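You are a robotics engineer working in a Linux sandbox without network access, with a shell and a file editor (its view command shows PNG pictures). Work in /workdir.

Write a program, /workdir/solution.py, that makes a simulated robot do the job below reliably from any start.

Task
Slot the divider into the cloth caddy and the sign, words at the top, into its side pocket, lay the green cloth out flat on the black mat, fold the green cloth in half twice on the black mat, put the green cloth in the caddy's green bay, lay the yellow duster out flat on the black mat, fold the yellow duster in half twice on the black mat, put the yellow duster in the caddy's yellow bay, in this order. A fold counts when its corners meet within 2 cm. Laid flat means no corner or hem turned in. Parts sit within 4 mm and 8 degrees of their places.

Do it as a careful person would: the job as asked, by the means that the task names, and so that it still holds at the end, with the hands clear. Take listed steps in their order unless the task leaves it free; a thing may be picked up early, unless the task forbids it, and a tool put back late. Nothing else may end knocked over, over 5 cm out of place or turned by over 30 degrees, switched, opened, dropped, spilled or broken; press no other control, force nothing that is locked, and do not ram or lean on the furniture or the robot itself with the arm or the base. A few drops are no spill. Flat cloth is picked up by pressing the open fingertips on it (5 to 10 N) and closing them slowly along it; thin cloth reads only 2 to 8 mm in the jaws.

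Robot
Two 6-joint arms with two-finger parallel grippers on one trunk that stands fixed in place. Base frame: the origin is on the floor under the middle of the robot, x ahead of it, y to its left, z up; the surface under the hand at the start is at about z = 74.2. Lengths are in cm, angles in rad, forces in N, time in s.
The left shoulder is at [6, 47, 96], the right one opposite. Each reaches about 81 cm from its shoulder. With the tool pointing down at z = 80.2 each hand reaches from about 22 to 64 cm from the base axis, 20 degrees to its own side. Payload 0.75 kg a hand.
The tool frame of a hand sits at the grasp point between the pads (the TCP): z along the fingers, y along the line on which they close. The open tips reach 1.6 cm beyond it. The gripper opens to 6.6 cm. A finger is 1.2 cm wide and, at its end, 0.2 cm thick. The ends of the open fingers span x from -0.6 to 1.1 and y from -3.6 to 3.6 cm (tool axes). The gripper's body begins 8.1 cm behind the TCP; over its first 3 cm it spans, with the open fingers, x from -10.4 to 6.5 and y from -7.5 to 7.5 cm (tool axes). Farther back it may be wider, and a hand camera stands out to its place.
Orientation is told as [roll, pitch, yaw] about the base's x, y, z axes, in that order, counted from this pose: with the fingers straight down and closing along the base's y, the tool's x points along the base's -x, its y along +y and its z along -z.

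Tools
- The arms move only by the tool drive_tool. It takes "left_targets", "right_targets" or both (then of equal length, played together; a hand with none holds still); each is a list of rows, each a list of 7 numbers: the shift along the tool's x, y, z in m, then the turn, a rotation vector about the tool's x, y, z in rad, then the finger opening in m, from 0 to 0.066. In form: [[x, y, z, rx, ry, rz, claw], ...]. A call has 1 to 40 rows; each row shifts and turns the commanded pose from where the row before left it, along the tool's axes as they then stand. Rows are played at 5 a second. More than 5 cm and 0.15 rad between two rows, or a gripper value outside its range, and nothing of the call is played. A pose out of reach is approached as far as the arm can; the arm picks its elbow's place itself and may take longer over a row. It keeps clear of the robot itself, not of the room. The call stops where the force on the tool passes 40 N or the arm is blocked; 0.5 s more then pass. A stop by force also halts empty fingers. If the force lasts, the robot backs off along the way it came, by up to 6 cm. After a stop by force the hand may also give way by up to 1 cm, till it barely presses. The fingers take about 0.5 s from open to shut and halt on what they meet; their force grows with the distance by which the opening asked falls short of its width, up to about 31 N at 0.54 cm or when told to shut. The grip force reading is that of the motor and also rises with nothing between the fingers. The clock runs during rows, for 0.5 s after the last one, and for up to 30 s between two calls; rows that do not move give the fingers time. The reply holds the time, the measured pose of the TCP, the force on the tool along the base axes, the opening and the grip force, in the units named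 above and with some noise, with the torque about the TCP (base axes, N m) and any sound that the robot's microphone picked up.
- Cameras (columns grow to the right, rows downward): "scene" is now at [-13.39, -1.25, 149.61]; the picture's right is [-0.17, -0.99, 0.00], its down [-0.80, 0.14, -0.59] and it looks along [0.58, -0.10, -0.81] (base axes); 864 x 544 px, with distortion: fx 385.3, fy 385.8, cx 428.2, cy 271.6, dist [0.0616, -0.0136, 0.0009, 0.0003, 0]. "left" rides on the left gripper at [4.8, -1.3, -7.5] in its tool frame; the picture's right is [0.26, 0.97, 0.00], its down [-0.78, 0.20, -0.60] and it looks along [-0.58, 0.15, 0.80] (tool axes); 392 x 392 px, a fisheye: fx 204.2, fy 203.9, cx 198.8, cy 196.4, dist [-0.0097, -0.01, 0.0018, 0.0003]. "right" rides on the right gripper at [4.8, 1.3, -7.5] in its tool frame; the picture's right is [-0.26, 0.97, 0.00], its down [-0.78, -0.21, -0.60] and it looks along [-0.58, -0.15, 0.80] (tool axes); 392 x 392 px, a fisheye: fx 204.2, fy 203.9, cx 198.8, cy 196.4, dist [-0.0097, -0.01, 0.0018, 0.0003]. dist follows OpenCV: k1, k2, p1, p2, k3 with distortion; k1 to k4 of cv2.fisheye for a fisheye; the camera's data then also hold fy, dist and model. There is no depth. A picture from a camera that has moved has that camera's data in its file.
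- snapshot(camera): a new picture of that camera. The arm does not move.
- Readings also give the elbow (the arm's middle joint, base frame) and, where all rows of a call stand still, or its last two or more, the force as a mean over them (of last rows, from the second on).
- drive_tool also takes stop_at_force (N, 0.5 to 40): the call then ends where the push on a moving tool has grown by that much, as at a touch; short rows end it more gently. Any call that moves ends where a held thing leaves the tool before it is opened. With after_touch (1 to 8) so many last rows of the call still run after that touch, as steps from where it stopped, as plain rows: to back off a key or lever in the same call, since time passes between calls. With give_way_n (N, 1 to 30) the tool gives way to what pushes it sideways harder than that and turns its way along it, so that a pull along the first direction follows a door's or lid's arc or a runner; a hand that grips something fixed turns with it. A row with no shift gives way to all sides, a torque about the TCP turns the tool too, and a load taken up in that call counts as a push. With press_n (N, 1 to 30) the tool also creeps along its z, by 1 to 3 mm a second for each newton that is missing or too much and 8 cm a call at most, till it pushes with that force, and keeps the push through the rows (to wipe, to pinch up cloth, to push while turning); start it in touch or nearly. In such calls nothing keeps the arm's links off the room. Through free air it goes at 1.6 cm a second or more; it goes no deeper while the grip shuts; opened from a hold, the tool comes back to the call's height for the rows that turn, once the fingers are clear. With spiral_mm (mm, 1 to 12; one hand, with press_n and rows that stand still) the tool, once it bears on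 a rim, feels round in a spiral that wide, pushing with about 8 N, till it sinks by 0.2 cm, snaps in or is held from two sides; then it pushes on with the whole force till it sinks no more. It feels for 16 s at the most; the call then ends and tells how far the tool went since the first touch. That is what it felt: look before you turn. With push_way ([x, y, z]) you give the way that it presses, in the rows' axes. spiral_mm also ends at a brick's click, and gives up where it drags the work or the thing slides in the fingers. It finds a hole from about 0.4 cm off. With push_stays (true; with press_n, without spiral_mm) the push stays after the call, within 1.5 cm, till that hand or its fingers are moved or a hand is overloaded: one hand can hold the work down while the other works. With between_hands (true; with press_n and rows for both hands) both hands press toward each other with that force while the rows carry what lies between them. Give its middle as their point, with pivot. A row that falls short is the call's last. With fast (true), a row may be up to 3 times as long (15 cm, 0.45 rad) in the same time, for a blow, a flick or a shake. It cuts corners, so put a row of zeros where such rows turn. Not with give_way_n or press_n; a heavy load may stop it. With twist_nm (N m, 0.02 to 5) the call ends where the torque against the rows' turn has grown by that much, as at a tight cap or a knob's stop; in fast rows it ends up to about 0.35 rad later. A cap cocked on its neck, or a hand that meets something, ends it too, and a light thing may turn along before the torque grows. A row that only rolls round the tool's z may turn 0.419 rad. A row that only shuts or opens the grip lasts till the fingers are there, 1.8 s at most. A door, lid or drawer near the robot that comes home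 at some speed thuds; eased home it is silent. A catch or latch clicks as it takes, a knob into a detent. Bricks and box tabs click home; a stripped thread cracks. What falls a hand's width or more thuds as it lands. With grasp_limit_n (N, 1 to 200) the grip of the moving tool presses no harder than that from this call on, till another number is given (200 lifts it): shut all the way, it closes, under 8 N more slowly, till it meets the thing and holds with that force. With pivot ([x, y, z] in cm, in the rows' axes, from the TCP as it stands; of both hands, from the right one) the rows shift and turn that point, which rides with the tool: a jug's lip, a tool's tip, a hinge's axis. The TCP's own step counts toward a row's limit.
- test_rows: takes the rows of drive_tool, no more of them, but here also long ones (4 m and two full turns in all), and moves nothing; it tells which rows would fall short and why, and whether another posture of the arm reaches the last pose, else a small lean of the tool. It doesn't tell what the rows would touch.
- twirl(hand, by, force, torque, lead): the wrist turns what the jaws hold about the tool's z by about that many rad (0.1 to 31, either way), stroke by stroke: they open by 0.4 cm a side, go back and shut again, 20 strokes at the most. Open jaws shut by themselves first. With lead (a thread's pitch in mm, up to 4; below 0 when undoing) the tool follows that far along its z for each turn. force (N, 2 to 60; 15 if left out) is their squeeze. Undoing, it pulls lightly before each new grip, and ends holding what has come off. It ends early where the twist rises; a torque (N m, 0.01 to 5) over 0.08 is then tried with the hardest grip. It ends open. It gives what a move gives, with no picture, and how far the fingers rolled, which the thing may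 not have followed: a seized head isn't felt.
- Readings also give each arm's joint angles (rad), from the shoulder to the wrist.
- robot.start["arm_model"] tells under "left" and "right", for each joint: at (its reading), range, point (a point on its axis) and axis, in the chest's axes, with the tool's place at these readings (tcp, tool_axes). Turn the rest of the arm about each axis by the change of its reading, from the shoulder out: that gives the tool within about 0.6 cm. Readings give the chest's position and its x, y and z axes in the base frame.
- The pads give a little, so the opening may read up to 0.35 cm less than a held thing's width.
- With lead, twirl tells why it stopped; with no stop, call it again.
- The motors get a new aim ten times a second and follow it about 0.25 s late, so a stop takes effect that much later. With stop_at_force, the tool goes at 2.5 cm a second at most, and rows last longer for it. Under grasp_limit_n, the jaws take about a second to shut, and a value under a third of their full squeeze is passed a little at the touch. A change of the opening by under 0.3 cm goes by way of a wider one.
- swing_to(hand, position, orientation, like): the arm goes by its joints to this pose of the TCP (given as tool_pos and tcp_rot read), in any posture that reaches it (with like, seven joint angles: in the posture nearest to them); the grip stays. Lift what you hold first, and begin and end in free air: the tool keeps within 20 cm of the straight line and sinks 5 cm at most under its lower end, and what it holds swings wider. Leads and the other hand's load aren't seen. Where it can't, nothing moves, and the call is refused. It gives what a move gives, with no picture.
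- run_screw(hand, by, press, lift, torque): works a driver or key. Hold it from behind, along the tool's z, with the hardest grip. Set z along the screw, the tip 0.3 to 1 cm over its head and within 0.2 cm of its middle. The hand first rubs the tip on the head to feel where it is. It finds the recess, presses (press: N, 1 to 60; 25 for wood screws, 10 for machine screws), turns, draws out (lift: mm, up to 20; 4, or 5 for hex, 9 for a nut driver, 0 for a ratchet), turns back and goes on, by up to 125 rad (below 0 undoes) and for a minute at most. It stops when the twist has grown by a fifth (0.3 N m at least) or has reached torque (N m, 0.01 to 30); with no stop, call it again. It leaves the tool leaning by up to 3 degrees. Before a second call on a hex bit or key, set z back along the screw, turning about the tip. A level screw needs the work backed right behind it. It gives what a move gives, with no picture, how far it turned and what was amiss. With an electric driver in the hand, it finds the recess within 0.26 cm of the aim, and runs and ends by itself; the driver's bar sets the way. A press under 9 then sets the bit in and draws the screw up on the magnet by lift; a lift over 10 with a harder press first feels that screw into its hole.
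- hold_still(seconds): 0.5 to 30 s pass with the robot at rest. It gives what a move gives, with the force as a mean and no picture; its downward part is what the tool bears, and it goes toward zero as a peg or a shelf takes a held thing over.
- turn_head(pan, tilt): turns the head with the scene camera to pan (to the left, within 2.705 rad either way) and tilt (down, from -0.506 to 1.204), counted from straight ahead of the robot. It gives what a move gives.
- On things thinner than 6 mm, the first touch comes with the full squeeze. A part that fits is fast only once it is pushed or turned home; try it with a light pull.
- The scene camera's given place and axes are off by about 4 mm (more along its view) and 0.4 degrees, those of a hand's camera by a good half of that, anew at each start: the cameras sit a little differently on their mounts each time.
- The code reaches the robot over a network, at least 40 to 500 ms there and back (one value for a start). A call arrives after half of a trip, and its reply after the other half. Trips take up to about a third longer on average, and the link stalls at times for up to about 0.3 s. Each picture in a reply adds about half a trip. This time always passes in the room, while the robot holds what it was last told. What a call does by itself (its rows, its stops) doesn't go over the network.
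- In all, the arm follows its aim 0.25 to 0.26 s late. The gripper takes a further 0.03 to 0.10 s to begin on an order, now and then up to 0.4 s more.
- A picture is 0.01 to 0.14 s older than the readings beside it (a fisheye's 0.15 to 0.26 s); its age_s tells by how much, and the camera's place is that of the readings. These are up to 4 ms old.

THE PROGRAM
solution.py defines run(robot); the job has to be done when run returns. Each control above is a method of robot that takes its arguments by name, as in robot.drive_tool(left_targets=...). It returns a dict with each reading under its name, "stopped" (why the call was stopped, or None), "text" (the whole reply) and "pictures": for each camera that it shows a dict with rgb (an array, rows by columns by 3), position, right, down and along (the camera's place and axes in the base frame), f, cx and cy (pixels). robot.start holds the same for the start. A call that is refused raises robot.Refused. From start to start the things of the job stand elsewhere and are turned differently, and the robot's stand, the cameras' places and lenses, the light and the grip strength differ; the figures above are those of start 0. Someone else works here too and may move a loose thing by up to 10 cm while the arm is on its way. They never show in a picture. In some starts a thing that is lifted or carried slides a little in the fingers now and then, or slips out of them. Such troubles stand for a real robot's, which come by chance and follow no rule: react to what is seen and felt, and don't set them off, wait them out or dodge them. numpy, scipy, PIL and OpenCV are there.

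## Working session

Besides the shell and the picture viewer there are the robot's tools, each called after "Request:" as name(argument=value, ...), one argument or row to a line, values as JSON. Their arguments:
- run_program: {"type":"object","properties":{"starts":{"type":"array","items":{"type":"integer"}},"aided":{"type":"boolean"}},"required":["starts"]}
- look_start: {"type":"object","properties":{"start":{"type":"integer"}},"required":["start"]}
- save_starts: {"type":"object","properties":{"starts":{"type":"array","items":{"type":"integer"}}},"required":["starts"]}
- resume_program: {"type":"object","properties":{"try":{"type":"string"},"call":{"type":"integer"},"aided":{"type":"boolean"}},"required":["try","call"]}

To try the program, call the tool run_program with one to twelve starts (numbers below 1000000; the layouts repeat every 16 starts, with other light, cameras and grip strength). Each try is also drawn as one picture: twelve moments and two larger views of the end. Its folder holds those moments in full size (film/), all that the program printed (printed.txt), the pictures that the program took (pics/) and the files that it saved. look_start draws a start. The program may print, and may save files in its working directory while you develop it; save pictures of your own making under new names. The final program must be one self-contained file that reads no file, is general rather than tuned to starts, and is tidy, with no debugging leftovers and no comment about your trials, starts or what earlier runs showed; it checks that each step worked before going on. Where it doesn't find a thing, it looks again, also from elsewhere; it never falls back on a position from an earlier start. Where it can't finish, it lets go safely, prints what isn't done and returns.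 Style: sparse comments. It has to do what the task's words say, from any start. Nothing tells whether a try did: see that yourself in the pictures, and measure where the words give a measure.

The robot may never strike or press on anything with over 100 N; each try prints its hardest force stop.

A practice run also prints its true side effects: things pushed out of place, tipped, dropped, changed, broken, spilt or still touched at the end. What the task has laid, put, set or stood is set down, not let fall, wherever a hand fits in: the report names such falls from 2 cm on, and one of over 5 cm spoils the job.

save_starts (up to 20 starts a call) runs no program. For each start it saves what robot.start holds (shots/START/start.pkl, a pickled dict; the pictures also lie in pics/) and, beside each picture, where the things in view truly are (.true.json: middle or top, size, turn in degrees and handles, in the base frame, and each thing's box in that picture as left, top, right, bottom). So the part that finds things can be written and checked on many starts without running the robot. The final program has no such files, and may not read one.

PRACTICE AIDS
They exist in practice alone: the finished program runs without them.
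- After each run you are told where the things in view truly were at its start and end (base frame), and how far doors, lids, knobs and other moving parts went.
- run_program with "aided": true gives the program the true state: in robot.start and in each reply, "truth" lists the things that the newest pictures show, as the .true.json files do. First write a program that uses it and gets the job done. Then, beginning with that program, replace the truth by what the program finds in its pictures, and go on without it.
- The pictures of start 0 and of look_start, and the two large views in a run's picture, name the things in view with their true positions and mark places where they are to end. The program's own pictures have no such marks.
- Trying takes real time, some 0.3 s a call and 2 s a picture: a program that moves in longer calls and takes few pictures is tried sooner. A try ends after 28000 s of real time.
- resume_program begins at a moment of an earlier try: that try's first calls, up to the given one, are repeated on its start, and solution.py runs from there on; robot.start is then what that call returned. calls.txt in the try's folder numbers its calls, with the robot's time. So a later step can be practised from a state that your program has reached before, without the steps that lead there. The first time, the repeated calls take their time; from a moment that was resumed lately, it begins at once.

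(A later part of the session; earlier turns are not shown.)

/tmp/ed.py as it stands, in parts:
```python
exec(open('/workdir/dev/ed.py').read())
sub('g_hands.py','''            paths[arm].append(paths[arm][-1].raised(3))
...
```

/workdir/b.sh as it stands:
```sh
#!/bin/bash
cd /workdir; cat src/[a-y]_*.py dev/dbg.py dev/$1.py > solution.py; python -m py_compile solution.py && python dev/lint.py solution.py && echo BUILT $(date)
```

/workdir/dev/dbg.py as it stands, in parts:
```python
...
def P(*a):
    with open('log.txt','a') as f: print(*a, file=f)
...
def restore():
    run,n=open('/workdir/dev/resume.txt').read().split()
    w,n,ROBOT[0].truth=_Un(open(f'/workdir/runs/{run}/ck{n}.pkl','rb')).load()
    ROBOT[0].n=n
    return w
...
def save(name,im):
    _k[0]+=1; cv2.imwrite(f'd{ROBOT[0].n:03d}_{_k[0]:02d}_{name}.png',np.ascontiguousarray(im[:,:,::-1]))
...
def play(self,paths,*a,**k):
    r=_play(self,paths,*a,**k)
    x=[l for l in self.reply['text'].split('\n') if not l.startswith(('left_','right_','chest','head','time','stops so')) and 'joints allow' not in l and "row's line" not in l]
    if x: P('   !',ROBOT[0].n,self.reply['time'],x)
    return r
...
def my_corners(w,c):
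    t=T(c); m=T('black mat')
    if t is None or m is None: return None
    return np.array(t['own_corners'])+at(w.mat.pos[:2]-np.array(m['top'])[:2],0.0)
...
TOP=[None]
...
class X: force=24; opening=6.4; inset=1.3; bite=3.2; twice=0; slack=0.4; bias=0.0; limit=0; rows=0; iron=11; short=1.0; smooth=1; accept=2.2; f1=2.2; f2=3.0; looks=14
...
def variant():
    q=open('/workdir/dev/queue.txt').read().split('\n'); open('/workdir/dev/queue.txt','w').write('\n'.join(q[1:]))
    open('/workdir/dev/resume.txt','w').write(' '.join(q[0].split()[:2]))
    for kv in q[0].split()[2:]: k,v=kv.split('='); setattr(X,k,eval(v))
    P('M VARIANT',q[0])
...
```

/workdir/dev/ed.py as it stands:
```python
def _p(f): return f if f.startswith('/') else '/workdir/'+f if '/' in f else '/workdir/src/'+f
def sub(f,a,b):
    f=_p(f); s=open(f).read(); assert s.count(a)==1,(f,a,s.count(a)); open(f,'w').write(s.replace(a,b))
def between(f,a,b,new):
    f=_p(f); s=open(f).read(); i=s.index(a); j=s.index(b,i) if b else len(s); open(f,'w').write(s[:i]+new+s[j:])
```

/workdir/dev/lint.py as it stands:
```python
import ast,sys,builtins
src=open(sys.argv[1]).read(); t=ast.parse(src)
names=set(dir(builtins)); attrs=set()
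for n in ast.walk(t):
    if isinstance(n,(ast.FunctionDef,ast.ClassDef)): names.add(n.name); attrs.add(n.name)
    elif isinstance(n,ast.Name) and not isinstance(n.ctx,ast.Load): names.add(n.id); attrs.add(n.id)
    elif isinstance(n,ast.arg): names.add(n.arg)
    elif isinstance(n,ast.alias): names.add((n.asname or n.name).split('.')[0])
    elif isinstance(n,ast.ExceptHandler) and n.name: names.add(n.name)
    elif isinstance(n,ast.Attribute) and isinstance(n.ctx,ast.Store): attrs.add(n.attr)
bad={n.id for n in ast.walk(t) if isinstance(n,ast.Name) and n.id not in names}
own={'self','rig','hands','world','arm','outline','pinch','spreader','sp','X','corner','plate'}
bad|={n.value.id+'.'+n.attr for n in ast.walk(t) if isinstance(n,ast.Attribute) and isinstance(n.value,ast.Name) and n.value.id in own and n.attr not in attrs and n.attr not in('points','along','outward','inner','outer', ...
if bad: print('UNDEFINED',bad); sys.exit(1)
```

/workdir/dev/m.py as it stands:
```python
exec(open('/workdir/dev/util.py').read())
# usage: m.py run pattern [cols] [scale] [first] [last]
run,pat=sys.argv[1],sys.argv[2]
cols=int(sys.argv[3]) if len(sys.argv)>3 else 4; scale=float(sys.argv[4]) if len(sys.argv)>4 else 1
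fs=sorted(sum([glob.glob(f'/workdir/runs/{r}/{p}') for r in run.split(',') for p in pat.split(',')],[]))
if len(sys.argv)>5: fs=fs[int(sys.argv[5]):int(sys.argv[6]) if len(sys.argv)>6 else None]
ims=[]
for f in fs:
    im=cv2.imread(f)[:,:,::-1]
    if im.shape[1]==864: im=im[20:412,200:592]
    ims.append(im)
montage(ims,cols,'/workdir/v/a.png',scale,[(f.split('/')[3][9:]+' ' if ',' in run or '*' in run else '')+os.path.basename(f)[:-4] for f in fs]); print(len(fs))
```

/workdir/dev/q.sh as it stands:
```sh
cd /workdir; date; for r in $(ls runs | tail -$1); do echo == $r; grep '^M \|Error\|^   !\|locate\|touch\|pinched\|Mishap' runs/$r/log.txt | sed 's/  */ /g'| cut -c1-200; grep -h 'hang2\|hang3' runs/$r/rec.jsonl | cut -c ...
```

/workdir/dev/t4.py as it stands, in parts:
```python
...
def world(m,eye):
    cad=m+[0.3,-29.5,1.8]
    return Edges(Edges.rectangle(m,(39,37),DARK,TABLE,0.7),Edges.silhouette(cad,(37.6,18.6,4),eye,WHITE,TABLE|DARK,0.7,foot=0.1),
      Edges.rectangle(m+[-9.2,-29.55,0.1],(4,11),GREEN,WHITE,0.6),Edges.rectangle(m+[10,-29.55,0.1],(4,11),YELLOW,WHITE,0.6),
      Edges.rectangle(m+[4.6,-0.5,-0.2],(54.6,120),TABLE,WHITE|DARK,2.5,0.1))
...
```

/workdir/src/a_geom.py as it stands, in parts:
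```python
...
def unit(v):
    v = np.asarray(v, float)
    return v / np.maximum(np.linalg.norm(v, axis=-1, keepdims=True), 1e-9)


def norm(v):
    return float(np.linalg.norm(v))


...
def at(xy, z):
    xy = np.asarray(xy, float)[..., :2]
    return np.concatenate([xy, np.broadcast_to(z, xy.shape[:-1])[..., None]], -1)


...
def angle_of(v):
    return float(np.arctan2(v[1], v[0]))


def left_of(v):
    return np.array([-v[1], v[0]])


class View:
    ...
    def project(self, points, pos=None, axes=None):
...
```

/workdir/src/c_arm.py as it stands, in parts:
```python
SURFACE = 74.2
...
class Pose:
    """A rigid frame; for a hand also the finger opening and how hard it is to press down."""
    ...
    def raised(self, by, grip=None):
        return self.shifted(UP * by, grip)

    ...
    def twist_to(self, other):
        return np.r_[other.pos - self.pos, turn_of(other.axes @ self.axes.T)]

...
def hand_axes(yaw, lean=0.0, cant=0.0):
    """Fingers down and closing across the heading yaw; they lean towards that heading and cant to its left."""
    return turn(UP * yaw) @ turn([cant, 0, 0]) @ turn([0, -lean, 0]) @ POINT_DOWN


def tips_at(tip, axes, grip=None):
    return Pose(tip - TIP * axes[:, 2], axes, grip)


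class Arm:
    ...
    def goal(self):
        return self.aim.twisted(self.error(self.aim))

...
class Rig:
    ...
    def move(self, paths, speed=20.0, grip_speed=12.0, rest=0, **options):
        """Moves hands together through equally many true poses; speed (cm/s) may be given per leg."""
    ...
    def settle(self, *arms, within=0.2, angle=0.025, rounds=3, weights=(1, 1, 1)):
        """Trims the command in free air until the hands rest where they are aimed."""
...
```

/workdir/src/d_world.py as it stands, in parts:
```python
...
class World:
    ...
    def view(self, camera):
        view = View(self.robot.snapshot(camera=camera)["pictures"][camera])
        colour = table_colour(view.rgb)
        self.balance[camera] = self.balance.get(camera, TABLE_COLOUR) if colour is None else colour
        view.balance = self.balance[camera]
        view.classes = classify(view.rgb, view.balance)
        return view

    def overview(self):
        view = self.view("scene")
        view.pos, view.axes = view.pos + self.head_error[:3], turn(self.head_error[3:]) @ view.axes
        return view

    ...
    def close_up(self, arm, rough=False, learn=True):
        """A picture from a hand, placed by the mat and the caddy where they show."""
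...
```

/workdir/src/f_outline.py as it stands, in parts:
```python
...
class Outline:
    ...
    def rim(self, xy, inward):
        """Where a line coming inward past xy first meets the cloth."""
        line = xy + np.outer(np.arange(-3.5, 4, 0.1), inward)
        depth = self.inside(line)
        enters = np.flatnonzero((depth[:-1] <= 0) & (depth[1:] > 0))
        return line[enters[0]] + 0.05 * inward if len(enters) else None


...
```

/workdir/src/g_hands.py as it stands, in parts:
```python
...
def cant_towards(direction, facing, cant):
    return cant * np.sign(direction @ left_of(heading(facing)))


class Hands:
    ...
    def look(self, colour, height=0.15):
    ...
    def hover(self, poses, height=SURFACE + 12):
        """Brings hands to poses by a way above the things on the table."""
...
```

View /workdir/v/a.png

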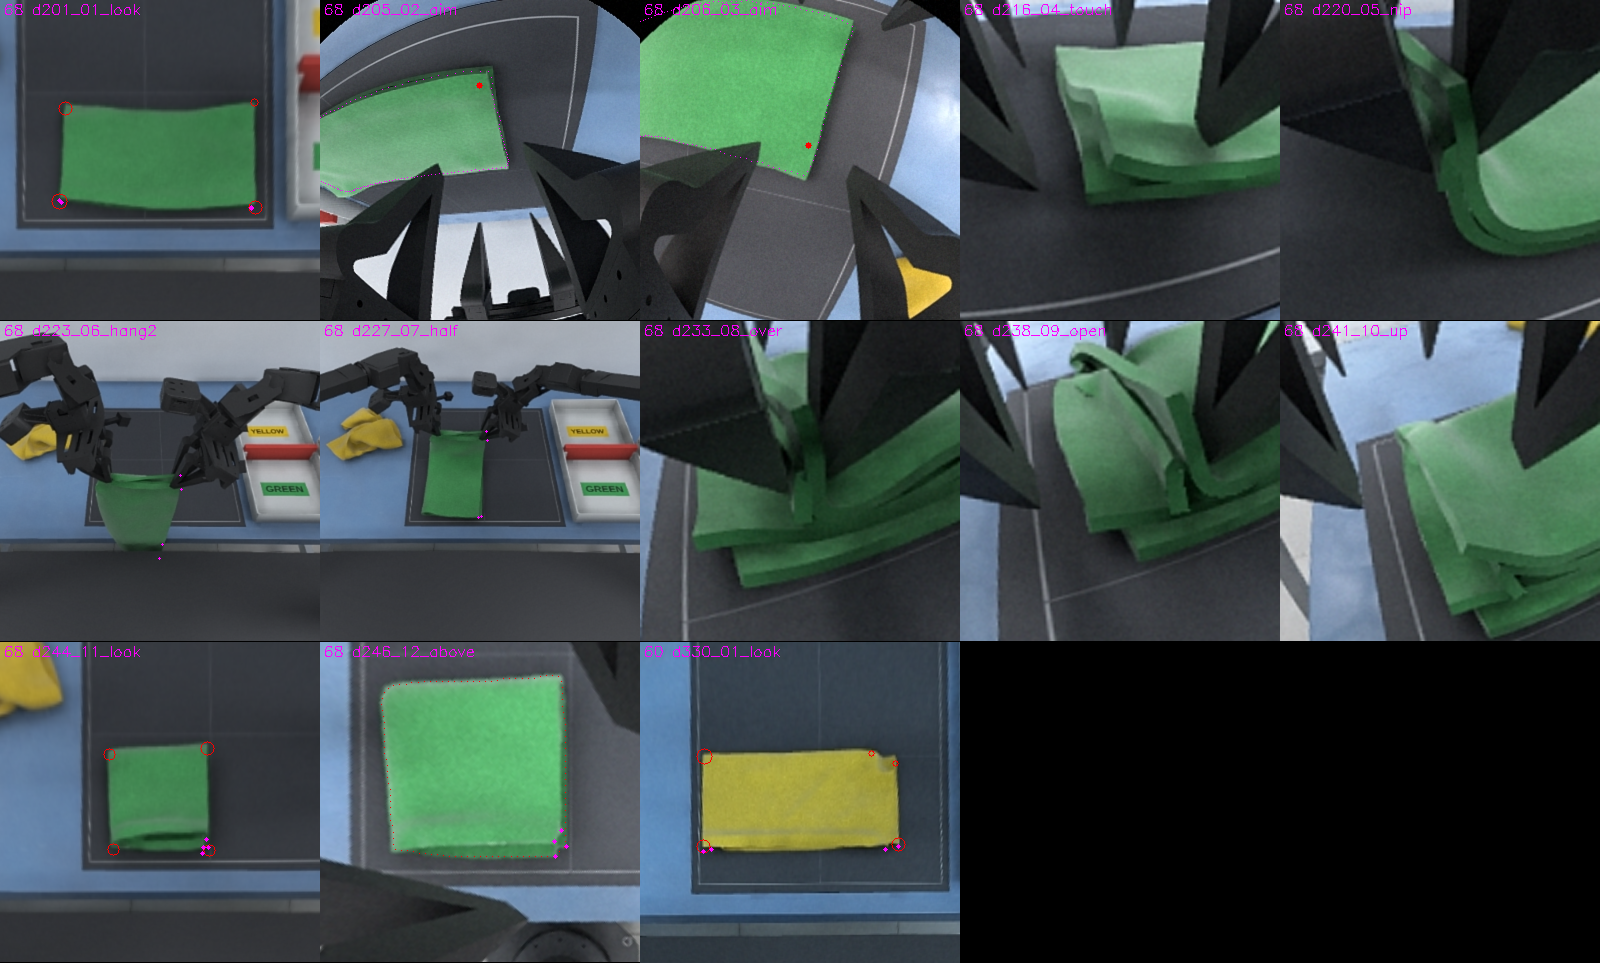

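```bash
cd /workdir && printf '036_start68 200 slack=-0.5 anchor=1 c0=0.08\n036_start68 200 slack=-0.5 b=5.6 c0=0 force=24 inset=1.3 over=0.5\n034_start60 329 slack=-1 anchor=1 c0=0.0\n' > dev/queue.txt; ./b.sh p_s
```

```text
BUILT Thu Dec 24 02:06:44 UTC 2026
```

Request:
resume_program(
  try="036_start68",
  call=200,
  aided=true,
)

```text
start 68: the program ran to its end; ended at 347 s after 17 calls; force stops 0; side effects: wipes green is still touched; picture: runs/053_start68/film.png
truly, at the start (base frame, cm): red divider middle [50.3, -5.5, 76.7], turned -102.0 degrees; white sign middle [47.7, -19.6, 77.7], turned -121.0 degrees; green cloth middle [38.2, 26.6, 76.8], its own corners [[44.0, 34.7, 75.1], [35.5, 30.0, 74.3], [30.8, 21.4, 74.3], [45.0, 33.8, 75.9]], 20% lying open; black mat top [47.7, -6.5, 74.2], turned -90.0 degrees; caddy's green bay top [38.4, -36.0, 74.4], turned -90.0 degrees; yellow duster middle [56.7, 24.0, 75.5], its own corners [[58.2, 31.0, 74.1], [60.7, 19.9, 74.1], [59.5, 19.0, 77.2], [52.8, 35.1, 74.2]], 31% lying open; caddy's yellow bay top [57.6, -36.0, 74.4], turned -90.0 degrees; cloth caddy middle [48.0, -37.0, 76.0], turned -90.0 degrees
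truly, at the end (base frame, cm): red divider middle [48.1, -36.1, 76.9], turned -90.0 degrees; white sign middle [48.0, -46.5, 77.9], turned -180.0 degrees; green cloth middle [37.6, -8.1, 74.9], its own corners [[30.9, -21.6, 75.1], [32.0, 3.0, 77.3], [32.1, 3.3, 74.7], [31.0, -21.5, 74.5]], 48% lying open; black mat top [47.7, -6.5, 74.2], turned -90.0 degrees; yellow duster middle [56.7, 24.0, 75.5], its own corners [[58.2, 31.0, 74.1], [60.7, 19.9, 74.1], [59.5, 19.0, 77.2], [52.8, 35.1, 74.2]], 31% lying open; caddy's yellow bay top [57.6, -36.1, 74.4], turned -90.0 degrees; cloth caddy middle [48.0, -37.1, 76.0], turned -90.0 degrees
CRASH
```

Request:
resume_program(
  try="036_start68",
  call=200,
  aided=true,
)

```text
start 68: the program ran to its end; ended at 327 s after 1 calls; force stops 0; side effects: none; picture: runs/054_start68/film.png
truly, at the start (base frame, cm): red divider middle [50.3, -5.5, 76.7], turned -102.0 degrees; white sign middle [47.7, -19.6, 77.7], turned -121.0 degrees; green cloth middle [38.2, 26.6, 76.8], its own corners [[44.0, 34.7, 75.1], [35.5, 30.0, 74.3], [30.8, 21.4, 74.3], [45.0, 33.8, 75.9]], 20% lying open; black mat top [47.7, -6.5, 74.2], turned -90.0 degrees; caddy's green bay top [38.4, -36.0, 74.4], turned -90.0 degrees; yellow duster middle [56.7, 24.0, 75.5], its own corners [[58.2, 31.0, 74.1], [60.7, 19.9, 74.1], [59.5, 19.0, 77.2], [52.8, 35.1, 74.2]], 31% lying open; caddy's yellow bay top [57.6, -36.0, 74.4], turned -90.0 degrees; cloth caddy middle [48.0, -37.0, 76.0], turned -90.0 degrees
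truly, at the end (base frame, cm): red divider middle [48.1, -36.1, 76.9], turned -90.0 degrees; white sign middle [48.0, -46.5, 77.9], turned -180.0 degrees; green cloth middle [37.6, -8.2, 74.8], its own corners [[31.1, -21.9, 75.1], [32.0, 5.5, 75.2], [32.3, 5.8, 74.5], [31.3, -21.8, 74.5]], 51% lying open; black mat top [47.7, -6.5, 74.2], turned -90.0 degrees; caddy's green bay top [38.4, -36.1, 74.4], turned -90.0 degrees; yellow duster middle [56.7, 24.0, 75.5], its own corners [[58.2, 31.0, 74.1], [60.7, 19.9, 74.1], [59.5, 19.0, 77.2], [52.8, 35.1, 74.2]], 31% lying open; caddy's yellow bay top [57.6, -36.1, 74.4], turned -90.0 degrees; cloth caddy middle [48.0, -37.1, 76.0], turned -90.0 degrees
CRASH
```

Request:
resume_program(
  try="034_start60",
  call=329,
  aided=true,
)

```text
start 60: the program ran to its end; ended at 696 s after 49 calls; force stops 0; side effects: none; picture: runs/055_start60/film.png
truly, at the start (base frame, cm): red divider middle [54.9, -1.1, 76.7], turned -95.0 degrees; white sign middle [53.3, -18.8, 77.7], turned -119.0 degrees; green cloth middle [38.3, 17.8, 76.9], its own corners [[44.6, 23.9, 74.6], [36.1, 20.5, 74.3], [30.8, 12.3, 74.5], [44.4, 26.4, 77.9]], 19% lying open; black mat top [47.7, -6.5, 74.2], turned -90.0 degrees; caddy's green bay top [38.4, -36.0, 74.4], turned -90.0 degrees; yellow duster middle [56.7, 24.0, 75.5], its own corners [[58.2, 31.0, 74.1], [60.7, 20.0, 74.1], [59.5, 19.0, 77.2], [52.7, 35.1, 74.2]], 31% lying open; caddy's yellow bay top [57.6, -36.0, 74.4], turned -90.0 degrees; cloth caddy middle [48.0, -37.0, 76.0], turned -90.0 degrees
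truly, at the end (base frame, cm): red divider middle [48.0, -35.9, 76.9], turned -90.0 degrees; white sign middle [48.1, -46.3, 77.9], turned -180.0 degrees; green cloth middle [38.2, -35.4, 75.6], its own corners [[30.3, -29.3, 75.9], [33.1, -27.3, 75.1], [33.6, -27.6, 74.7], [31.9, -29.3, 74.7]], 29% lying open; black mat top [47.7, -6.5, 74.2], turned -90.0 degrees; caddy's green bay top [38.4, -36.0, 74.4], turned -90.0 degrees; yellow duster middle [33.7, 4.1, 74.9], its own corners [[24.8, 1.5, 75.8], [32.3, -9.7, 75.1], [27.5, -3.0, 74.1], [37.9, 15.5, 74.1]], 37% lying open; caddy's yellow bay top [57.6, -36.0, 74.4], turned -90.0 degrees; cloth caddy middle [48.0, -37.0, 76.0], turned -90.0 degrees
```

```bash
cd /workdir && sed -i 's/\\|locate\\|touch\\|pinched/\\|pinched/' dev/q.sh; bash dev/q.sh 3 'd*_[tnhoua][oiavpb][upleeo.]*.png' 8 0.7
```

```text
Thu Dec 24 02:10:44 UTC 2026
== 053_start68
M VARIANT 036_start68 200 slack=-0.5 anchor=1 c0=0.08
M g f1 201 t326 WORST 0.8 [-0.3 -0.3 0.7] [-0.2 -0.1 0.6] box [15.2 28.1] at [-16. -1.6]
M options [0, 0] False [ 31.42 -20.89]
M options [2, 1] True [32.22 5.34]
M start 203 w [4.5, 4.47] [[31.0, -21.4, 0.9], [31.9, 6.0, 1.0], [32.2, 6.3, 0.3], [31.2, -21.3, 0.3]] tips [[43.3, 4.9, 6.4], [30.9, 5.5, 6.1]]
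M true bite 3.0777923171525026 inset 1.372736043988672
 ! 217 346.9 ['left hand out of reach, approached as far as the arm can: row 1 (row 1: joint 2 at its end (1 is at the shoulder); short by 1.4 cm and 0.035 rad)', 'stopped in row 2 (right hand): the h
 pinched right 0.9 at [33.71 5.29] [-0.12 -1.78 0.92] [0.1 0.1 3.6] 346.9
 pinched left 0.95 at [43.21 5. ] [-0.27 -1.29 0.01] [ 8.4 -6.9 1.7] 346.9
 raise Mishap("the cloth slipped" if lost else stopped)
<run_path>.Mishap: the cloth slipped
== 054_start68
M VARIANT 036_start68 200 slack=-0.5 b=5.6 c0=0 force=24 inset=1.3 over=0.5
M g f1 201 t326 WORST 0.8 [-0.3 -0.3 0.7] [-0.2 -0.1 0.6] box [15.2 28.1] at [-16. -1.6]
M options [0, 2] False [ 31.49 -18.49]
M options [2, 0] False [32.14 2.94]
IndexError: list index out of range
== 055_start60
M VARIANT 034_start60 329 slack=-1 anchor=1 c0=0.0
M y f1 330 t632 WORST 1.9 [-0.3 1.1 0.9] [-0.5 1.8 0.4] box [14.2 28.1] at [-13.2 2.9]
M options [0, 2] False [ 35.07 -17.07]
M options [1, 2] True [34.78 9.05]
M start 332 w [4.44, 4.49] [[34.8, -18.0, 0.1], [34.3, -16.2, 0.5], [34.1, 10.0, 1.0], [34.4, 8.9, 0.1]] tips [[45.4, 9.0, 4.6], [33.8, 9.0, 5.2]]
M true bite 2.621064737559687 inset 2.2856481977415712
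 ! 351 659.3 ['left hand out of reach, approached as far as the arm can: row 1 (row 1: joint 2 at its end (1 is at the shoulder); short by 1.3 cm and 0.052 rad)']
 pinched right 0.85 at [36.28 9.07] [-0.01 -2.19 0.56] [ 3.4 10.4 12.3] 659.3
 pinched left 0.24 at [45.48 9.17] [-0.1 -1.2 0.14] [-2.1 3.7 18.4] 659.3
M nip 354 w [0.22, 0.85] [[36.4, -17.4, 0.1], [35.7, -15.6, 0.5], [33.8, 7.2, 3.5], [35.0, 7.2, 2.5]] tips [[44.0, 8.9, 0.6], [36.1, 6.5, 3.1]]
M bar 0.0 -0.0 [[5.2, 2.8, 3.1, 4.3, 4.8], [1.0, 3.3, 4.3, 3.0, 1.5]]
M hang 357 w [0.24, 0.78] [[18.4, 8.6, -1.7], [19.0, -8.4, 3.8], [19.5, -7.0, 28.9], [16.4, 9.9, 15.3]] tips [[19.9, 4.5, 27.0], [20.0, -4.8, 28.6]]
M half 361 w [0.24, 0.77] [[25.1, 1.9, 1.6], [29.8, -9.6, 0.9], [45.2, -6.8, 11.4], [42.1, 14.0, 0.3]] tips [[45.1, 4.9, 8.6], [45.8, -4.5, 11.1]]
M over 366 w [0.24, 0.27] [[24.6, 1.5, 2.0], [31.6, -9.3, 0.9], [30.1, -3.4, 2.2], [38.0, 15.3, -0.1]] tips [[30.1, 7.7, 1.5], [30.2, -1.6, 1.6]]
M open 371 w [4.28, 4.23] [[24.8, 1.7, 1.6], [32.4, -9.6, 0.9], [28.4, -3.3, 0.3], [37.8, 15.5, -0.1]] tips [[28.3, 7.8, 0.6], [28.7, -1.5, 0.9]]
M up 374 w [4.19, 4.21] [[24.7, 1.3, 1.6], [32.2, -9.9, 0.9], [27.4, -3.2, -0.1], [37.8, 15.3, -0.1]] tips [[28.4, 7.4, 5.8], [28.4, -1.9, 5.8]]
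M y f2 376 t693 XY 25.8 3d 25.8 [-10.4 -18.5 0. ] [ -5.6 -25.2 1. ] [-13.1 -14. 1.7] box [15.7 24.4] at [-17.1 7.6]
{"tag": "hang2", "n": 356, "t": 665.8, "colour": "y", "c": [[19.26, 7.17, 72.2], [19.46, -8.43, 78.0], [19.46, -7.03, 103.1], [16.86, 10.17, 89.4]], "tips": [[19.91, 4.49, 101.15], [20.02, -4.78, 102.81]], "w": [0.24, 0.78]}
7
```

View /workdir/v/a.png

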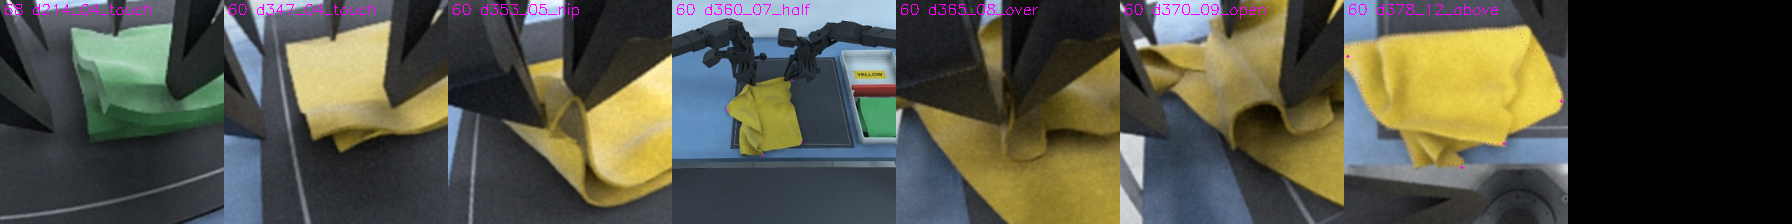

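```bash
cd /workdir && cat > dev/f2.py <<'E'
import json,glob,sys,numpy as np
np.set_printoptions(precision=1,suppress=True,linewidth=200,sign=' ')
for f in sorted(glob.glob('runs/*/rec.jsonl')):
    if f[5:8]<sys.argv[1]: continue
    R=[json.loads(l) for l in open(f)]
    v=[l.strip() for l in open(f.replace('rec.jsonl','log.txt')) if 'VARIANT' in l]
    f1=None
    for r in R:
        if r['c'] is None: continue
        c=np.array(r['c'])
        if r['tag']=='f1': f1=c; w=None
        if r['tag']=='nip2': w=r['w']
        if r['tag']=='f2' and f1 is not None and w:
            k=np.argsort(-f1[:,1]); L=sorted(k[:2],key=lambda i:f1[i,2]); Rr=sorted(k[2:],key=lambda i:f1[i,2])
            A,B=(L,Rr) if c[L,2].mean()<c[Rr,2].mean() else (Rr,L)
            o=[A[1],A[0],B[0],B[1]]; d=c[o]-c[o].mean(0)
            s=(d[0,0]+d[3,0]-d[1,0]-d[2,0])/2; dl=(d[0,0]+d[1,0]-d[2,0]-d[3,0])/2; sk=(d[2,1]+d[3,1]-d[0,1]-d[1,1])/2; lat=(d[0,1]+d[3,1]-d[1,1]-d[2,1])/2
            print(f[5:16],r['colour'],'w',w,'s %.1f d %.1f skew %.1f lat %.1f'%(s,dl,sk,lat),'XY %.1f'%max(np.linalg.norm((a-b)[:2]) for a in c for b in c),'mean %.1f'%np.linalg.norm(d[:,:2],axis=1).max(),'z',c[o,2]-74.2,v[0][22:] if v else '')
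E
python dev/f2.py 000
```

```text
034_start50 g w [4.51, 0.83] s -1.6 d -0.6 skew 2.2 lat -2.2 XY 4.9 mean 3.2 z [ 0.5  0.3  0.8  1.3] 
034_start51 g w [4.5, 0.4] s 7.8 d 0.1 skew 5.2 lat -3.2 XY 11.8 mean 8.1 z [ 2.1  0.1  0.4  2.9] 
034_start51 g w [4.5, 0.86] s 1.1 d 0.4 skew -0.6 lat -1.6 XY 2.4 mean 1.4 z [ 0.4  0.8  1.6  1.7] 
034_start51 g w [4.54, 0.42] s -0.1 d -11.4 skew -4.4 lat -10.4 XY 22.6 mean 14.1 z [ 0.9 -0.4  0.3  0.3] 
034_start53 g w [4.49, 0.46] s -9.1 d 3.6 skew 11.7 lat -9.6 XY 26.0 mean 17.2 z [ 0.3  0.4  0.6  1.3] 
034_start53 g w [4.47, 0.84] s 0.9 d 0.4 skew -0.9 lat -1.5 XY 2.5 mean 1.6 z [ 0.5  0.9  1.4  2.7] 
034_start54 g w [4.47, 0.84] s -1.1 d 0.4 skew 1.8 lat -1.6 XY 3.5 mean 2.1 z [ 0.3  0.3  0.3  1.1] 
034_start54 y w [4.5, 0.24] s -8.6 d -0.5 skew 8.5 lat 0.3 XY 16.6 mean 9.6 z [ 0.1  0.1  0.4  1.1] 
034_start55 g w [4.45, 0.75] s 1.4 d 1.3 skew 0.9 lat -1.0 XY 3.4 mean 1.9 z [ 0.3  0.6  1.   1.6] 
034_start55 g w [4.49, 0.85] s 1.8 d -1.7 skew 1.7 lat -2.0 XY 4.4 mean 2.6 z [ 0.5  0.3  0.6  0.3] 
034_start55 g w [4.49, 0.85] s 1.0 d 0.3 skew -1.0 lat -1.5 XY 2.6 mean 1.7 z [ 0.3  0.8  1.3  2. ] 
034_start55 y w [4.49, 0.2] s 6.1 d 2.1 skew 4.9 lat -9.0 XY 16.1 mean 10.7 z [ 0.3  0.6  0.   1.6] 
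034_start55 y w [4.49, 0.2] s -0.2 d 9.2 skew 4.9 lat -7.5 XY 20.1 mean 11.9 z [ 0.1  0.2 -0.1  0.5] 
034_start56 g w [4.5, 0.36] s -9.4 d -0.8 skew 8.8 lat -0.2 XY 15.7 mean 9.9 z [ 0.7  0.3  0.3  2.7] 
034_start57 g w [4.47, 0.81] s 0.9 d 0.6 skew -1.7 lat -1.0 XY 2.8 mean 1.8 z [ 0.3  0.3  1.4  1.3] 
034_start57 g w [4.49, 0.84] s 0.7 d 0.4 skew -1.0 lat -1.0 XY 2.3 mean 1.6 z [ 0.3  0.8  1.1  2.2] 
034_start58 g w [4.52, 0.82] s -1.5 d 0.5 skew 1.4 lat -1.6 XY 3.1 mean 1.8 z [ 0.3  0.3  0.4  1.6] 
034_start59 g w [4.5, 0.84] s 1.1 d 1.1 skew 1.0 lat -1.3 XY 3.1 mean 1.9 z [ 0.3  1.1  1.4  2.5] 
034_start60 g w [4.52, 0.76] s -2.0 d 1.3 skew 1.1 lat -1.4 XY 3.3 mean 1.9 z [ 0.3  0.3  0.3  1.1] 
034_start60 y w [4.51, 0.2] s -9.2 d 0.5 skew -7.6 lat 0.9 XY 12.7 mean 8.1 z [ 0.3  0.1  0.1  0.9] 
034_start61 g w [4.51, 0.86] s 0.9 d 0.4 skew -1.1 lat -1.2 XY 2.3 mean 1.4 z [ 0.3  0.7  1.4  2. ] 
034_start61 g w [4.49, 0.86] s 1.1 d 0.1 skew -1.2 lat -1.5 XY 3.0 mean 1.8 z [ 0.3  0.6  1.1  2.1] 
034_start61 y w [4.49, 0.22] s -1.3 d 8.6 skew 5.8 lat -9.9 XY 21.1 mean 13.6 z [ 0.1  0.1  1.5  0.8] 
034_start61 y w [4.51, 0.22] s -0.9 d 7.8 skew 7.8 lat -8.5 XY 20.5 mean 12.7 z [ 0.1  0.1  0.9  0.6] 
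036_start62 g w [0.53, 0.73] s 7.6 d 0.9 skew 0.1 lat 12.1 XY 14.7 mean 7.6 z [ 0.3 -0.1  0.7  0.8] 
036_start64 g w [0.61, 0.7] s 5.6 d -0.3 skew 0.6 lat 4.8 XY 8.3 mean 4.5 z [ 0.7  0.1  0.6  0.3] 
036_start68 g w [0.75, 0.8] s 6.2 d 0.4 skew 0.0 lat 6.0 XY 8.9 mean 4.6 z [ 0.3  0.1  0.4  0.6] 
039_start68 g w [0.9, 0.8] s 1.6 d 1.4 skew -1.3 lat 1.3 XY 3.9 mean 2.0 z [ 0.3  0.9  1.   1.5] 200 opening=5.5 force=24
040_start68 g w [0.93, 0.95] s 1.4 d 0.9 skew -0.9 lat 0.8 XY 2.9 mean 1.5 z [ 0.3  0.8  1.2  1.7] 200 opening=4.5 force=24 twice=1
045_start68 g w [0.85, 0.9] s 1.3 d -1.1 skew 0.9 lat 0.8 XY 2.9 mean 1.7 z [ 0.3  1.2  1.4  1.8] 200 slack=-0.5 opening=5.5 bias=0.7
047_start68 g w [0.82, 0.9] s 0.8 d -1.8 skew 0.2 lat 0.6 XY 2.7 mean 1.6 z [ 0.3  1.3  1.5  1.8] 200 slack=-0.5 opening=6.4 bias=0.7 inset=1.2
048_start68 g w [0.8, 0.85] s 1.2 d 1.0 skew -0.4 lat 0.8 XY 2.4 mean 1.6 z [ 0.3  0.7  1.3  1.7] 200 slack=-0.5
050_start74 g w [0.6, 0.86] s 1.2 d 0.6 skew -1.6 lat 1.1 XY 3.3 mean 1.8 z [ 0.6  1.1  1.3  3.2] 
050_start74 g w [0.6, 0.86] s 1.2 d 0.6 skew -1.6 lat 1.1 XY 3.3 mean 1.8 z [ 0.6  1.1  1.3  3.2] 
050_start74 g w [0.6, 0.86] s 1.2 d 0.6 skew -1.6 lat 1.1 XY 3.3 mean 1.8 z [ 0.6  1.1  1.3  3.2] 
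050_start76 g w [0.78, 0.86] s 1.2 d -0.5 skew 0.4 lat 0.7 XY 2.2 mean 1.4 z [ 0.3  0.8  1.9  1.6] 
050_start77 y w [0.37, 0.31] s 1.5 d -0.5 skew -1.7 lat -1.1 XY 3.4 mean 1.9 z [ 0.9  0.5  0.9  0.6] 
050_start77 y w [0.37, 0.31] s 1.5 d -0.5 skew -1.7 lat -1.1 XY 3.4 mean 1.9 z [ 0.9  0.5  0.9  0.6] 
050_start77 y w [0.37, 0.31] s 1.5 d -0.5 skew -1.7 lat -1.1 XY 3.4 mean 1.9 z [ 0.9  0.5  0.9  0.6] 
050_start77 y w [0.37, 0.31] s 1.5 d -0.5 skew -1.7 lat -1.1 XY 3.4 mean 1.9 z [ 0.9  0.5  0.9  0.6] 
050_start78 g w [0.7, 0.94] s 2.0 d -0.6 skew -0.8 lat 2.4 XY 4.6 mean 2.5 z [ 0.8  1.1  1.4  1.1] 
050_start80 g w [0.67, 0.8] s 1.4 d -1.4 skew 0.4 lat 1.7 XY 3.5 mean 2.2 z [ 0.3  1.3  1.7  2.3] 
050_start82 g w [0.84, 0.91] s 0.9 d -0.3 skew 1.4 lat -1.1 XY 2.6 mean 1.4 z [ 0.3  1.2  1.5  2.5] 
050_start83 y w [0.31, 0.16] s 0.2 d -1.2 skew -0.1 lat 0.3 XY 1.4 mean 0.8 z [ 0.3  1.6  1.   2. ] 
050_start83 y w [0.31, 0.16] s 0.2 d -1.2 skew -0.1 lat 0.3 XY 1.4 mean 0.8 z [ 0.3  1.6  1.   2. ] 
050_start83 y w [0.31, 0.16] s 0.2 d -1.2 skew -0.1 lat 0.3 XY 1.4 mean 0.8 z [ 0.3  1.6  1.   2. ] 
050_start83 y w [0.31, 0.16] s 0.2 d -1.2 skew -0.1 lat 0.3 XY 1.4 mean 0.8 z [ 0.3  1.6  1.   2. ] 
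```

```bash
cd /workdir && cat > dev/p_c.py <<'E'
X.cl=0.6; X.cr=0.3; X.inset=2.5; X.way=[(0.7,-0.3,5),(1.4,0.7,5),(2.4,1.8,5),(3.6,0.8,5),(3.6,0.8,0)]; X.wayr=None; X.v=3
def shot(f,arm,tag):
    v=f.world.view(arm.name); c=v.project(arm.read.tip).astype(int); save(tag+arm.name[0],cv2.resize(v.rgb[c[1]-70:c[1]+90,c[0]-80:c[0]+80][::-1,::-1],(320,320),interpolation=cv2.INTER_CUBIC))
@guarded
def run(robot):
    variant(); f=restore(); TOP[0]=f; h=f.hands; colour=f.colour; rig=f.rig
    o=h.look(colour,0.15+f.thickness); c=my_corners(f.world,colour)
    box=f.box(o); k=np.argsort(-c[:,1]); n=2 if o.area<500 else 1
    if n==1: k=np.argsort(c[:,0])[:2]; k=k[np.argsort(-c[k,1])]
    idx={rig.left:sorted(k[:n],key=lambda i:c[i,2]),rig.right:sorted(k[n:2*n],key=lambda i:c[i,2])}
    a,b=c[idx[rig.left][0]],c[idx[rig.right][0]]; along=unit((a-b)[:2]); inward=-left_of(along)
    base={}; axes={}
    for arm,q,cant in ((rig.left,a,X.cl),(rig.right,b,X.cr)):
        yaw=angle_of(-arm.side*along); axes[arm]=hand_axes(yaw,0.0,cant_towards(inward,yaw,cant))
        base[arm]=at(o.rim(q[:2]-arm.side*X.inset*along,inward),SURFACE)
        P('M  rim',arm.name,(base[arm][:2]-q[:2])@inward)
    def pose(arm,u,z,g):
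        y=axes[arm][:,1]*np.sign(axes[arm][:2,1]@inward)
        return tips_at(base[arm]+at(u*inward,z)+y*g/2,axes[arm],g)
    def outer(arm):
        p=arm.pose; y=p.axes[:,1]*np.sign(p.axes[:2,1]@inward); t=p.tip-y*arm.width/2-base[arm]
        return np.round([t[:2]@inward,t[2]],1).tolist()
    def note(tag):
        f.world.overview(); f.world.last=None; c=my_corners(f.world,colour)
        P('M ',tag,[(arm.name[0],outer(arm),arm.width,[np.round([(c[i]-base[arm])[:2]@inward,c[i,2]-SURFACE],1).tolist() for i in idx[arm]]) for arm in rig.arms])
    g=X.way[0][2]
    h.hover({arm:pose(arm,-1.5,5,g) for arm in rig.arms})
    for arm in rig.arms:
        v=f.world.close_up(arm,learn=False); own=v.tool.twist_to(arm.pose); base[arm]=base[arm]+own[:3]*[1,1,0]
    rig.move({arm:pose(arm,-1.5,1.2,g) for arm in rig.arms},8,rest=1); rig.settle(*rig.arms)
    rig.move({arm:pose(arm,-1.5,-0.3,g) for arm in rig.arms},4); note('down')
    for j,(wl,wr) in enumerate(zip(X.way,X.wayr or X.way)):
        r=rig.move({rig.left:pose(rig.left,*wl),rig.right:pose(rig.right,*wr)},X.v,grip_speed=4,rest=1); note('s%d'%j)
        if j: [shot(f,arm,'s%d'%j) for arm in rig.arms]
    rig.move({arm:arm.goal.raised(4,0.0) for arm in rig.arms},6); note('up'); [shot(f,arm,'up') for arm in rig.arms]
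E
printf '036_start68 200\n034_start60 329\n' > dev/queue.txt; ./b.sh p_c
```

```text
BUILT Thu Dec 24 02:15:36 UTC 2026
```

Request:
resume_program(
  try="036_start68",
  call=200,
  aided=true,
)

```text
start 68: the program ran to its end; ended at 349 s after 31 calls; force stops 1, the hardest at 42 N; side effects: wipes green is still touched; picture: runs/056_start68/film.png
truly, at the start (base frame, cm): red divider middle [50.3, -5.5, 76.7], turned -102.0 degrees; white sign middle [47.7, -19.6, 77.7], turned -121.0 degrees; green cloth middle [38.2, 26.6, 76.8], its own corners [[44.0, 34.7, 75.1], [35.5, 30.0, 74.3], [30.8, 21.4, 74.3], [45.0, 33.8, 75.9]], 20% lying open; black mat top [47.7, -6.5, 74.2], turned -90.0 degrees; caddy's green bay top [38.4, -36.0, 74.4], turned -90.0 degrees; yellow duster middle [56.7, 24.0, 75.5], its own corners [[58.2, 31.0, 74.1], [60.7, 19.9, 74.1], [59.5, 19.0, 77.2], [52.8, 35.1, 74.2]], 31% lying open; caddy's yellow bay top [57.6, -36.0, 74.4], turned -90.0 degrees; cloth caddy middle [48.0, -37.0, 76.0], turned -90.0 degrees
truly, at the end (base frame, cm): red divider middle [48.1, -36.1, 76.9], turned -90.0 degrees; white sign middle [48.0, -46.5, 77.9], turned -180.0 degrees; green cloth middle [37.7, -8.4, 75.5], its own corners [[33.6, -21.2, 80.1], [35.3, 3.9, 79.4], [32.8, 5.6, 75.2], [29.9, -21.1, 74.5]], 49% lying open; black mat top [47.7, -6.5, 74.2], turned -90.0 degrees; caddy's green bay top [38.4, -36.1, 74.4], turned -90.0 degrees; yellow duster middle [56.7, 24.0, 75.5], its own corners [[58.2, 31.0, 74.1], [60.7, 19.9, 74.1], [59.5, 19.0, 77.2], [52.8, 35.1, 74.2]], 31% lying open; caddy's yellow bay top [57.6, -36.1, 74.4], turned -90.0 degrees; cloth caddy middle [48.0, -37.1, 76.0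], turned -90.0 degrees
```

Request:
resume_program(
  try="034_start60",
  call=329,
  aided=true,
)

```text
start 60: the program ran to its end; ended at 656 s after 32 calls; force stops 0; side effects: wipes yellow is still touched; picture: runs/057_start60/film.png
truly, at the start (base frame, cm): red divider middle [54.9, -1.1, 76.7], turned -95.0 degrees; white sign middle [53.3, -18.8, 77.7], turned -119.0 degrees; green cloth middle [38.3, 17.8, 76.9], its own corners [[44.6, 23.9, 74.6], [36.1, 20.5, 74.3], [30.8, 12.3, 74.5], [44.4, 26.4, 77.9]], 19% lying open; black mat top [47.7, -6.5, 74.2], turned -90.0 degrees; caddy's green bay top [38.4, -36.0, 74.4], turned -90.0 degrees; yellow duster middle [56.7, 24.0, 75.5], its own corners [[58.2, 31.0, 74.1], [60.7, 20.0, 74.1], [59.5, 19.0, 77.2], [52.7, 35.1, 74.2]], 31% lying open; caddy's yellow bay top [57.6, -36.0, 74.4], turned -90.0 degrees; cloth caddy middle [48.0, -37.0, 76.0], turned -90.0 degrees
truly, at the end (base frame, cm): red divider middle [48.0, -35.9, 76.9], turned -90.0 degrees; white sign middle [48.1, -46.3, 77.9], turned -180.0 degrees; green cloth middle [38.2, -35.4, 75.6], its own corners [[30.3, -29.3, 75.9], [33.1, -27.3, 75.1], [33.6, -27.6, 74.7], [31.9, -29.3, 74.7]], 29% lying open; caddy's green bay top [38.4, -36.0, 74.4], turned -90.0 degrees; yellow duster middle [40.9, -4.0, 75.8], its own corners [[37.9, -17.5, 79.1], [37.7, -15.0, 80.0], [36.0, 9.6, 80.6], [34.4, 7.8, 74.3]], 46% lying open; cloth caddy middle [48.0, -37.0, 76.0], turned -90.0 degrees
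```

```bash
cd /workdir && bash dev/q.sh 2 'd*_[su][0-9p][lr].png' 10 0.6
```

```text
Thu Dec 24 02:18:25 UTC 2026
== 056_start68
M VARIANT 036_start68 200
M rim left -0.24999999999999828
M rim right -0.4499999999999998
M down [('l', [-1.5, -0.0], 5.0, [[0.4, 0.3], [0.1, 1.0]]), ('r', [-1.5, 0.2], 5.03, [[0.4, 0.3], [0.2, 0.9]])]
 ! 210 337.7 ['stopped in row 5 (right hand): the force on the tool passed its limit at 42 N (the readings are from after the stop); the commanded pose is now the measured one']
M s0 [('l', [-1.0, 0.0], 4.95, [[0.4, 0.3], [0.1, 1.0]]), ('r', [-1.4, 0.2], 5.2, [[0.4, 0.3], [0.2, 0.9]])]
M s1 [('l', [0.8, 0.3], 5.0, [[1.3, 0.3], [0.9, 1.3]]), ('r', [1.0, 0.9], 5.05, [[0.9, 0.3], [1.0, 1.5]])]
M s2 [('l', [1.9, 2.1], 5.0, [[2.1, 3.0], [2.0, 4.3]]), ('r', [2.0, 2.1], 5.05, [[0.4, 0.3], [1.9, 3.6]])]
M s3 [('l', [3.2, 1.4], 5.0, [[4.2, 2.3], [5.5, 3.1]]), ('r', [3.2, 1.1], 5.05, [[0.4, 0.3], [3.0, 1.7]])]
M s4 [('l', [3.6, 1.6], 0.17, [[3.7, 1.6], [3.7, 1.6]]), ('r', [3.2, 1.1], 0.55, [[-0.7, 0.3], [2.8, 2.0]])]
M up [('l', [3.3, 5.1], 0.17, [[0.9, 1.0], [3.4, 5.2]]), ('r', [3.1, 5.0], 0.53, [[-1.0, 0.3], [2.7, 5.8]])]
== 057_start60
M VARIANT 034_start60 329
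M rim left -0.550000000000003
M rim right -0.04999999999999785
M down [('l', [-1.5, 0.2], 5.01, [[0.4, 0.1], [0.1, 1.0]]), ('r', [-1.4, 0.1], 5.05, [[0.0, 0.1], [-0.4, 0.5]])]
M s0 [('l', [-0.8, 0.2], 5.03, [[0.4, 0.1], [0.1, 1.0]]), ('r', [-0.8, 0.0], 5.22, [[0.0, 0.1], [-0.4, 0.5]])]
M s1 [('l', [1.3, 0.8], 5.01, [[1.2, 0.4], [1.1, 1.0]]), ('r', [1.4, 0.7], 5.04, [[0.8, 1.0], [1.1, 1.7]])]
M s2 [('l', [2.2, 1.9], 5.01, [[0.8, 0.1], [2.3, 3.0]]), ('r', [2.2, 1.5], 5.04, [[2.4, 2.6], [2.0, 2.8]])]
M s3 [('l', [3.5, 1.2], 5.01, [[0.7, 0.1], [3.0, 2.9]]), ('r', [3.4, 0.6], 5.04, [[3.5, 2.2], [3.0, 1.9]])]
M s4 [('l', [3.7, 1.3], 0.18, [[1.0, 0.1], [2.1, 2.9]]), ('r', [3.5, 0.6], 0.34, [[3.1, 1.1], [3.0, 1.9]])]
M up [('l', [3.4, 4.7], 0.18, [[0.3, 0.1], [1.9, 6.4]]), ('r', [3.3, 4.4], 0.34, [[2.9, 4.9], [2.9, 5.8]])]
20grep: runs/056_start68/rec.jsonl: No such file or directory
grep: runs/057_start60/rec.jsonl: No such file or directory
```

View /workdir/v/a.png

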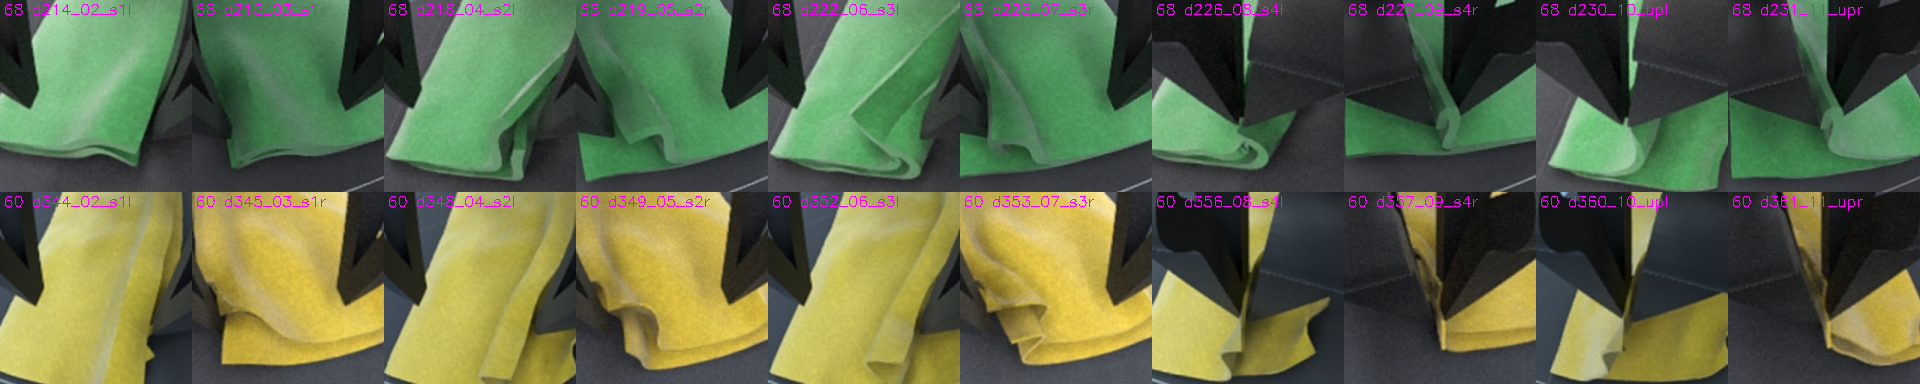

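```bash
cd /workdir && python - <<'E'
exec(open('dev/ed.py').read())
between('dev/p_c.py',"X.cl=0.6","def shot","X.cl=0.6; X.cr=0.45; X.inset=2.5; X.way=[(1.4,0.7,5),(2.3,1.8,5),(2.3,1.8,0)]; X.wayr=None; X.v=3; X.push=4; X.eng=0.6\n")
sub('dev/p_c.py',"note('down')\n","""note('down')
    start={a:a.aim.raised(a.read.pos[2]-a.aim.pos[2]) for a in rig.arms}; go={a:0.0 for a in rig.arms}
    for it in range(4):
        need={a:X.eng-outer(a)[0] for a in rig.arms}
        if max(need.values())<0.25: break
        rows={}
        for a,p in start.items():
            d=max(need[a],0)*(need[a]>0.25)
            rows[a]=[Pose(p.pos+at(inward*(go[a]+d*k),0.0),p.axes,g,X.push) for k in np.r_[0,np.linspace(0,1,6),1]]; go[a]+=d
        rig.play(rows); note('slide'); P('M    F',[a.force for a in rig.arms],go.values())
    [shot(f,arm,'s0') for arm in rig.arms]
""")
sub('dev/p_c.py',"note('s%d'%j)\n        if j: [shot(f,arm,'s%d'%j)","note('s%d'%(j+1))\n        [shot(f,arm,'s%d'%(j+1))")
E
printf '036_start68 200\n034_start60 329\n' > dev/queue.txt; ./b.sh p_c; sed -i 's/grep -h /grep -sh /' dev/q.sh
```

```text
BUILT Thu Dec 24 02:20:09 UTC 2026
```

Request:
resume_program(
  try="036_start68",
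  call=200,
  aided=true,
)

```text
start 68: the program ran to its end; ended at 354 s after 34 calls; force stops 1, the hardest at 42 N; side effects: wipes green is still touched; picture: runs/058_start68/film.png
truly, at the start (base frame, cm): red divider middle [50.3, -5.5, 76.7], turned -102.0 degrees; white sign middle [47.7, -19.6, 77.7], turned -121.0 degrees; green cloth middle [38.2, 26.6, 76.8], its own corners [[44.0, 34.7, 75.1], [35.5, 30.0, 74.3], [30.8, 21.4, 74.3], [45.0, 33.8, 75.9]], 20% lying open; black mat top [47.7, -6.5, 74.2], turned -90.0 degrees; caddy's green bay top [38.4, -36.0, 74.4], turned -90.0 degrees; yellow duster middle [56.7, 24.0, 75.5], its own corners [[58.2, 31.0, 74.1], [60.7, 19.9, 74.1], [59.5, 19.0, 77.2], [52.8, 35.1, 74.2]], 31% lying open; caddy's yellow bay top [57.6, -36.0, 74.4], turned -90.0 degrees; cloth caddy middle [48.0, -37.0, 76.0], turned -90.0 degrees
truly, at the end (base frame, cm): red divider middle [48.1, -36.1, 76.9], turned -90.0 degrees; white sign middle [48.0, -46.5, 77.9], turned -180.0 degrees; green cloth middle [36.7, -8.4, 76.0], its own corners [[31.1, -19.8, 82.7], [33.0, 5.1, 81.3], [31.9, 5.7, 74.5], [32.6, -20.7, 79.3]], 47% lying open; black mat top [47.7, -6.5, 74.2], turned -90.0 degrees; yellow duster middle [56.7, 24.0, 75.5], its own corners [[58.2, 31.0, 74.1], [60.7, 19.9, 74.1], [59.5, 19.0, 77.2], [52.8, 35.1, 74.2]], 31% lying open; caddy's yellow bay top [57.6, -36.1, 74.4], turned -90.0 degrees; cloth caddy middle [48.0, -37.1, 76.0], turned -90.0 degrees
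```

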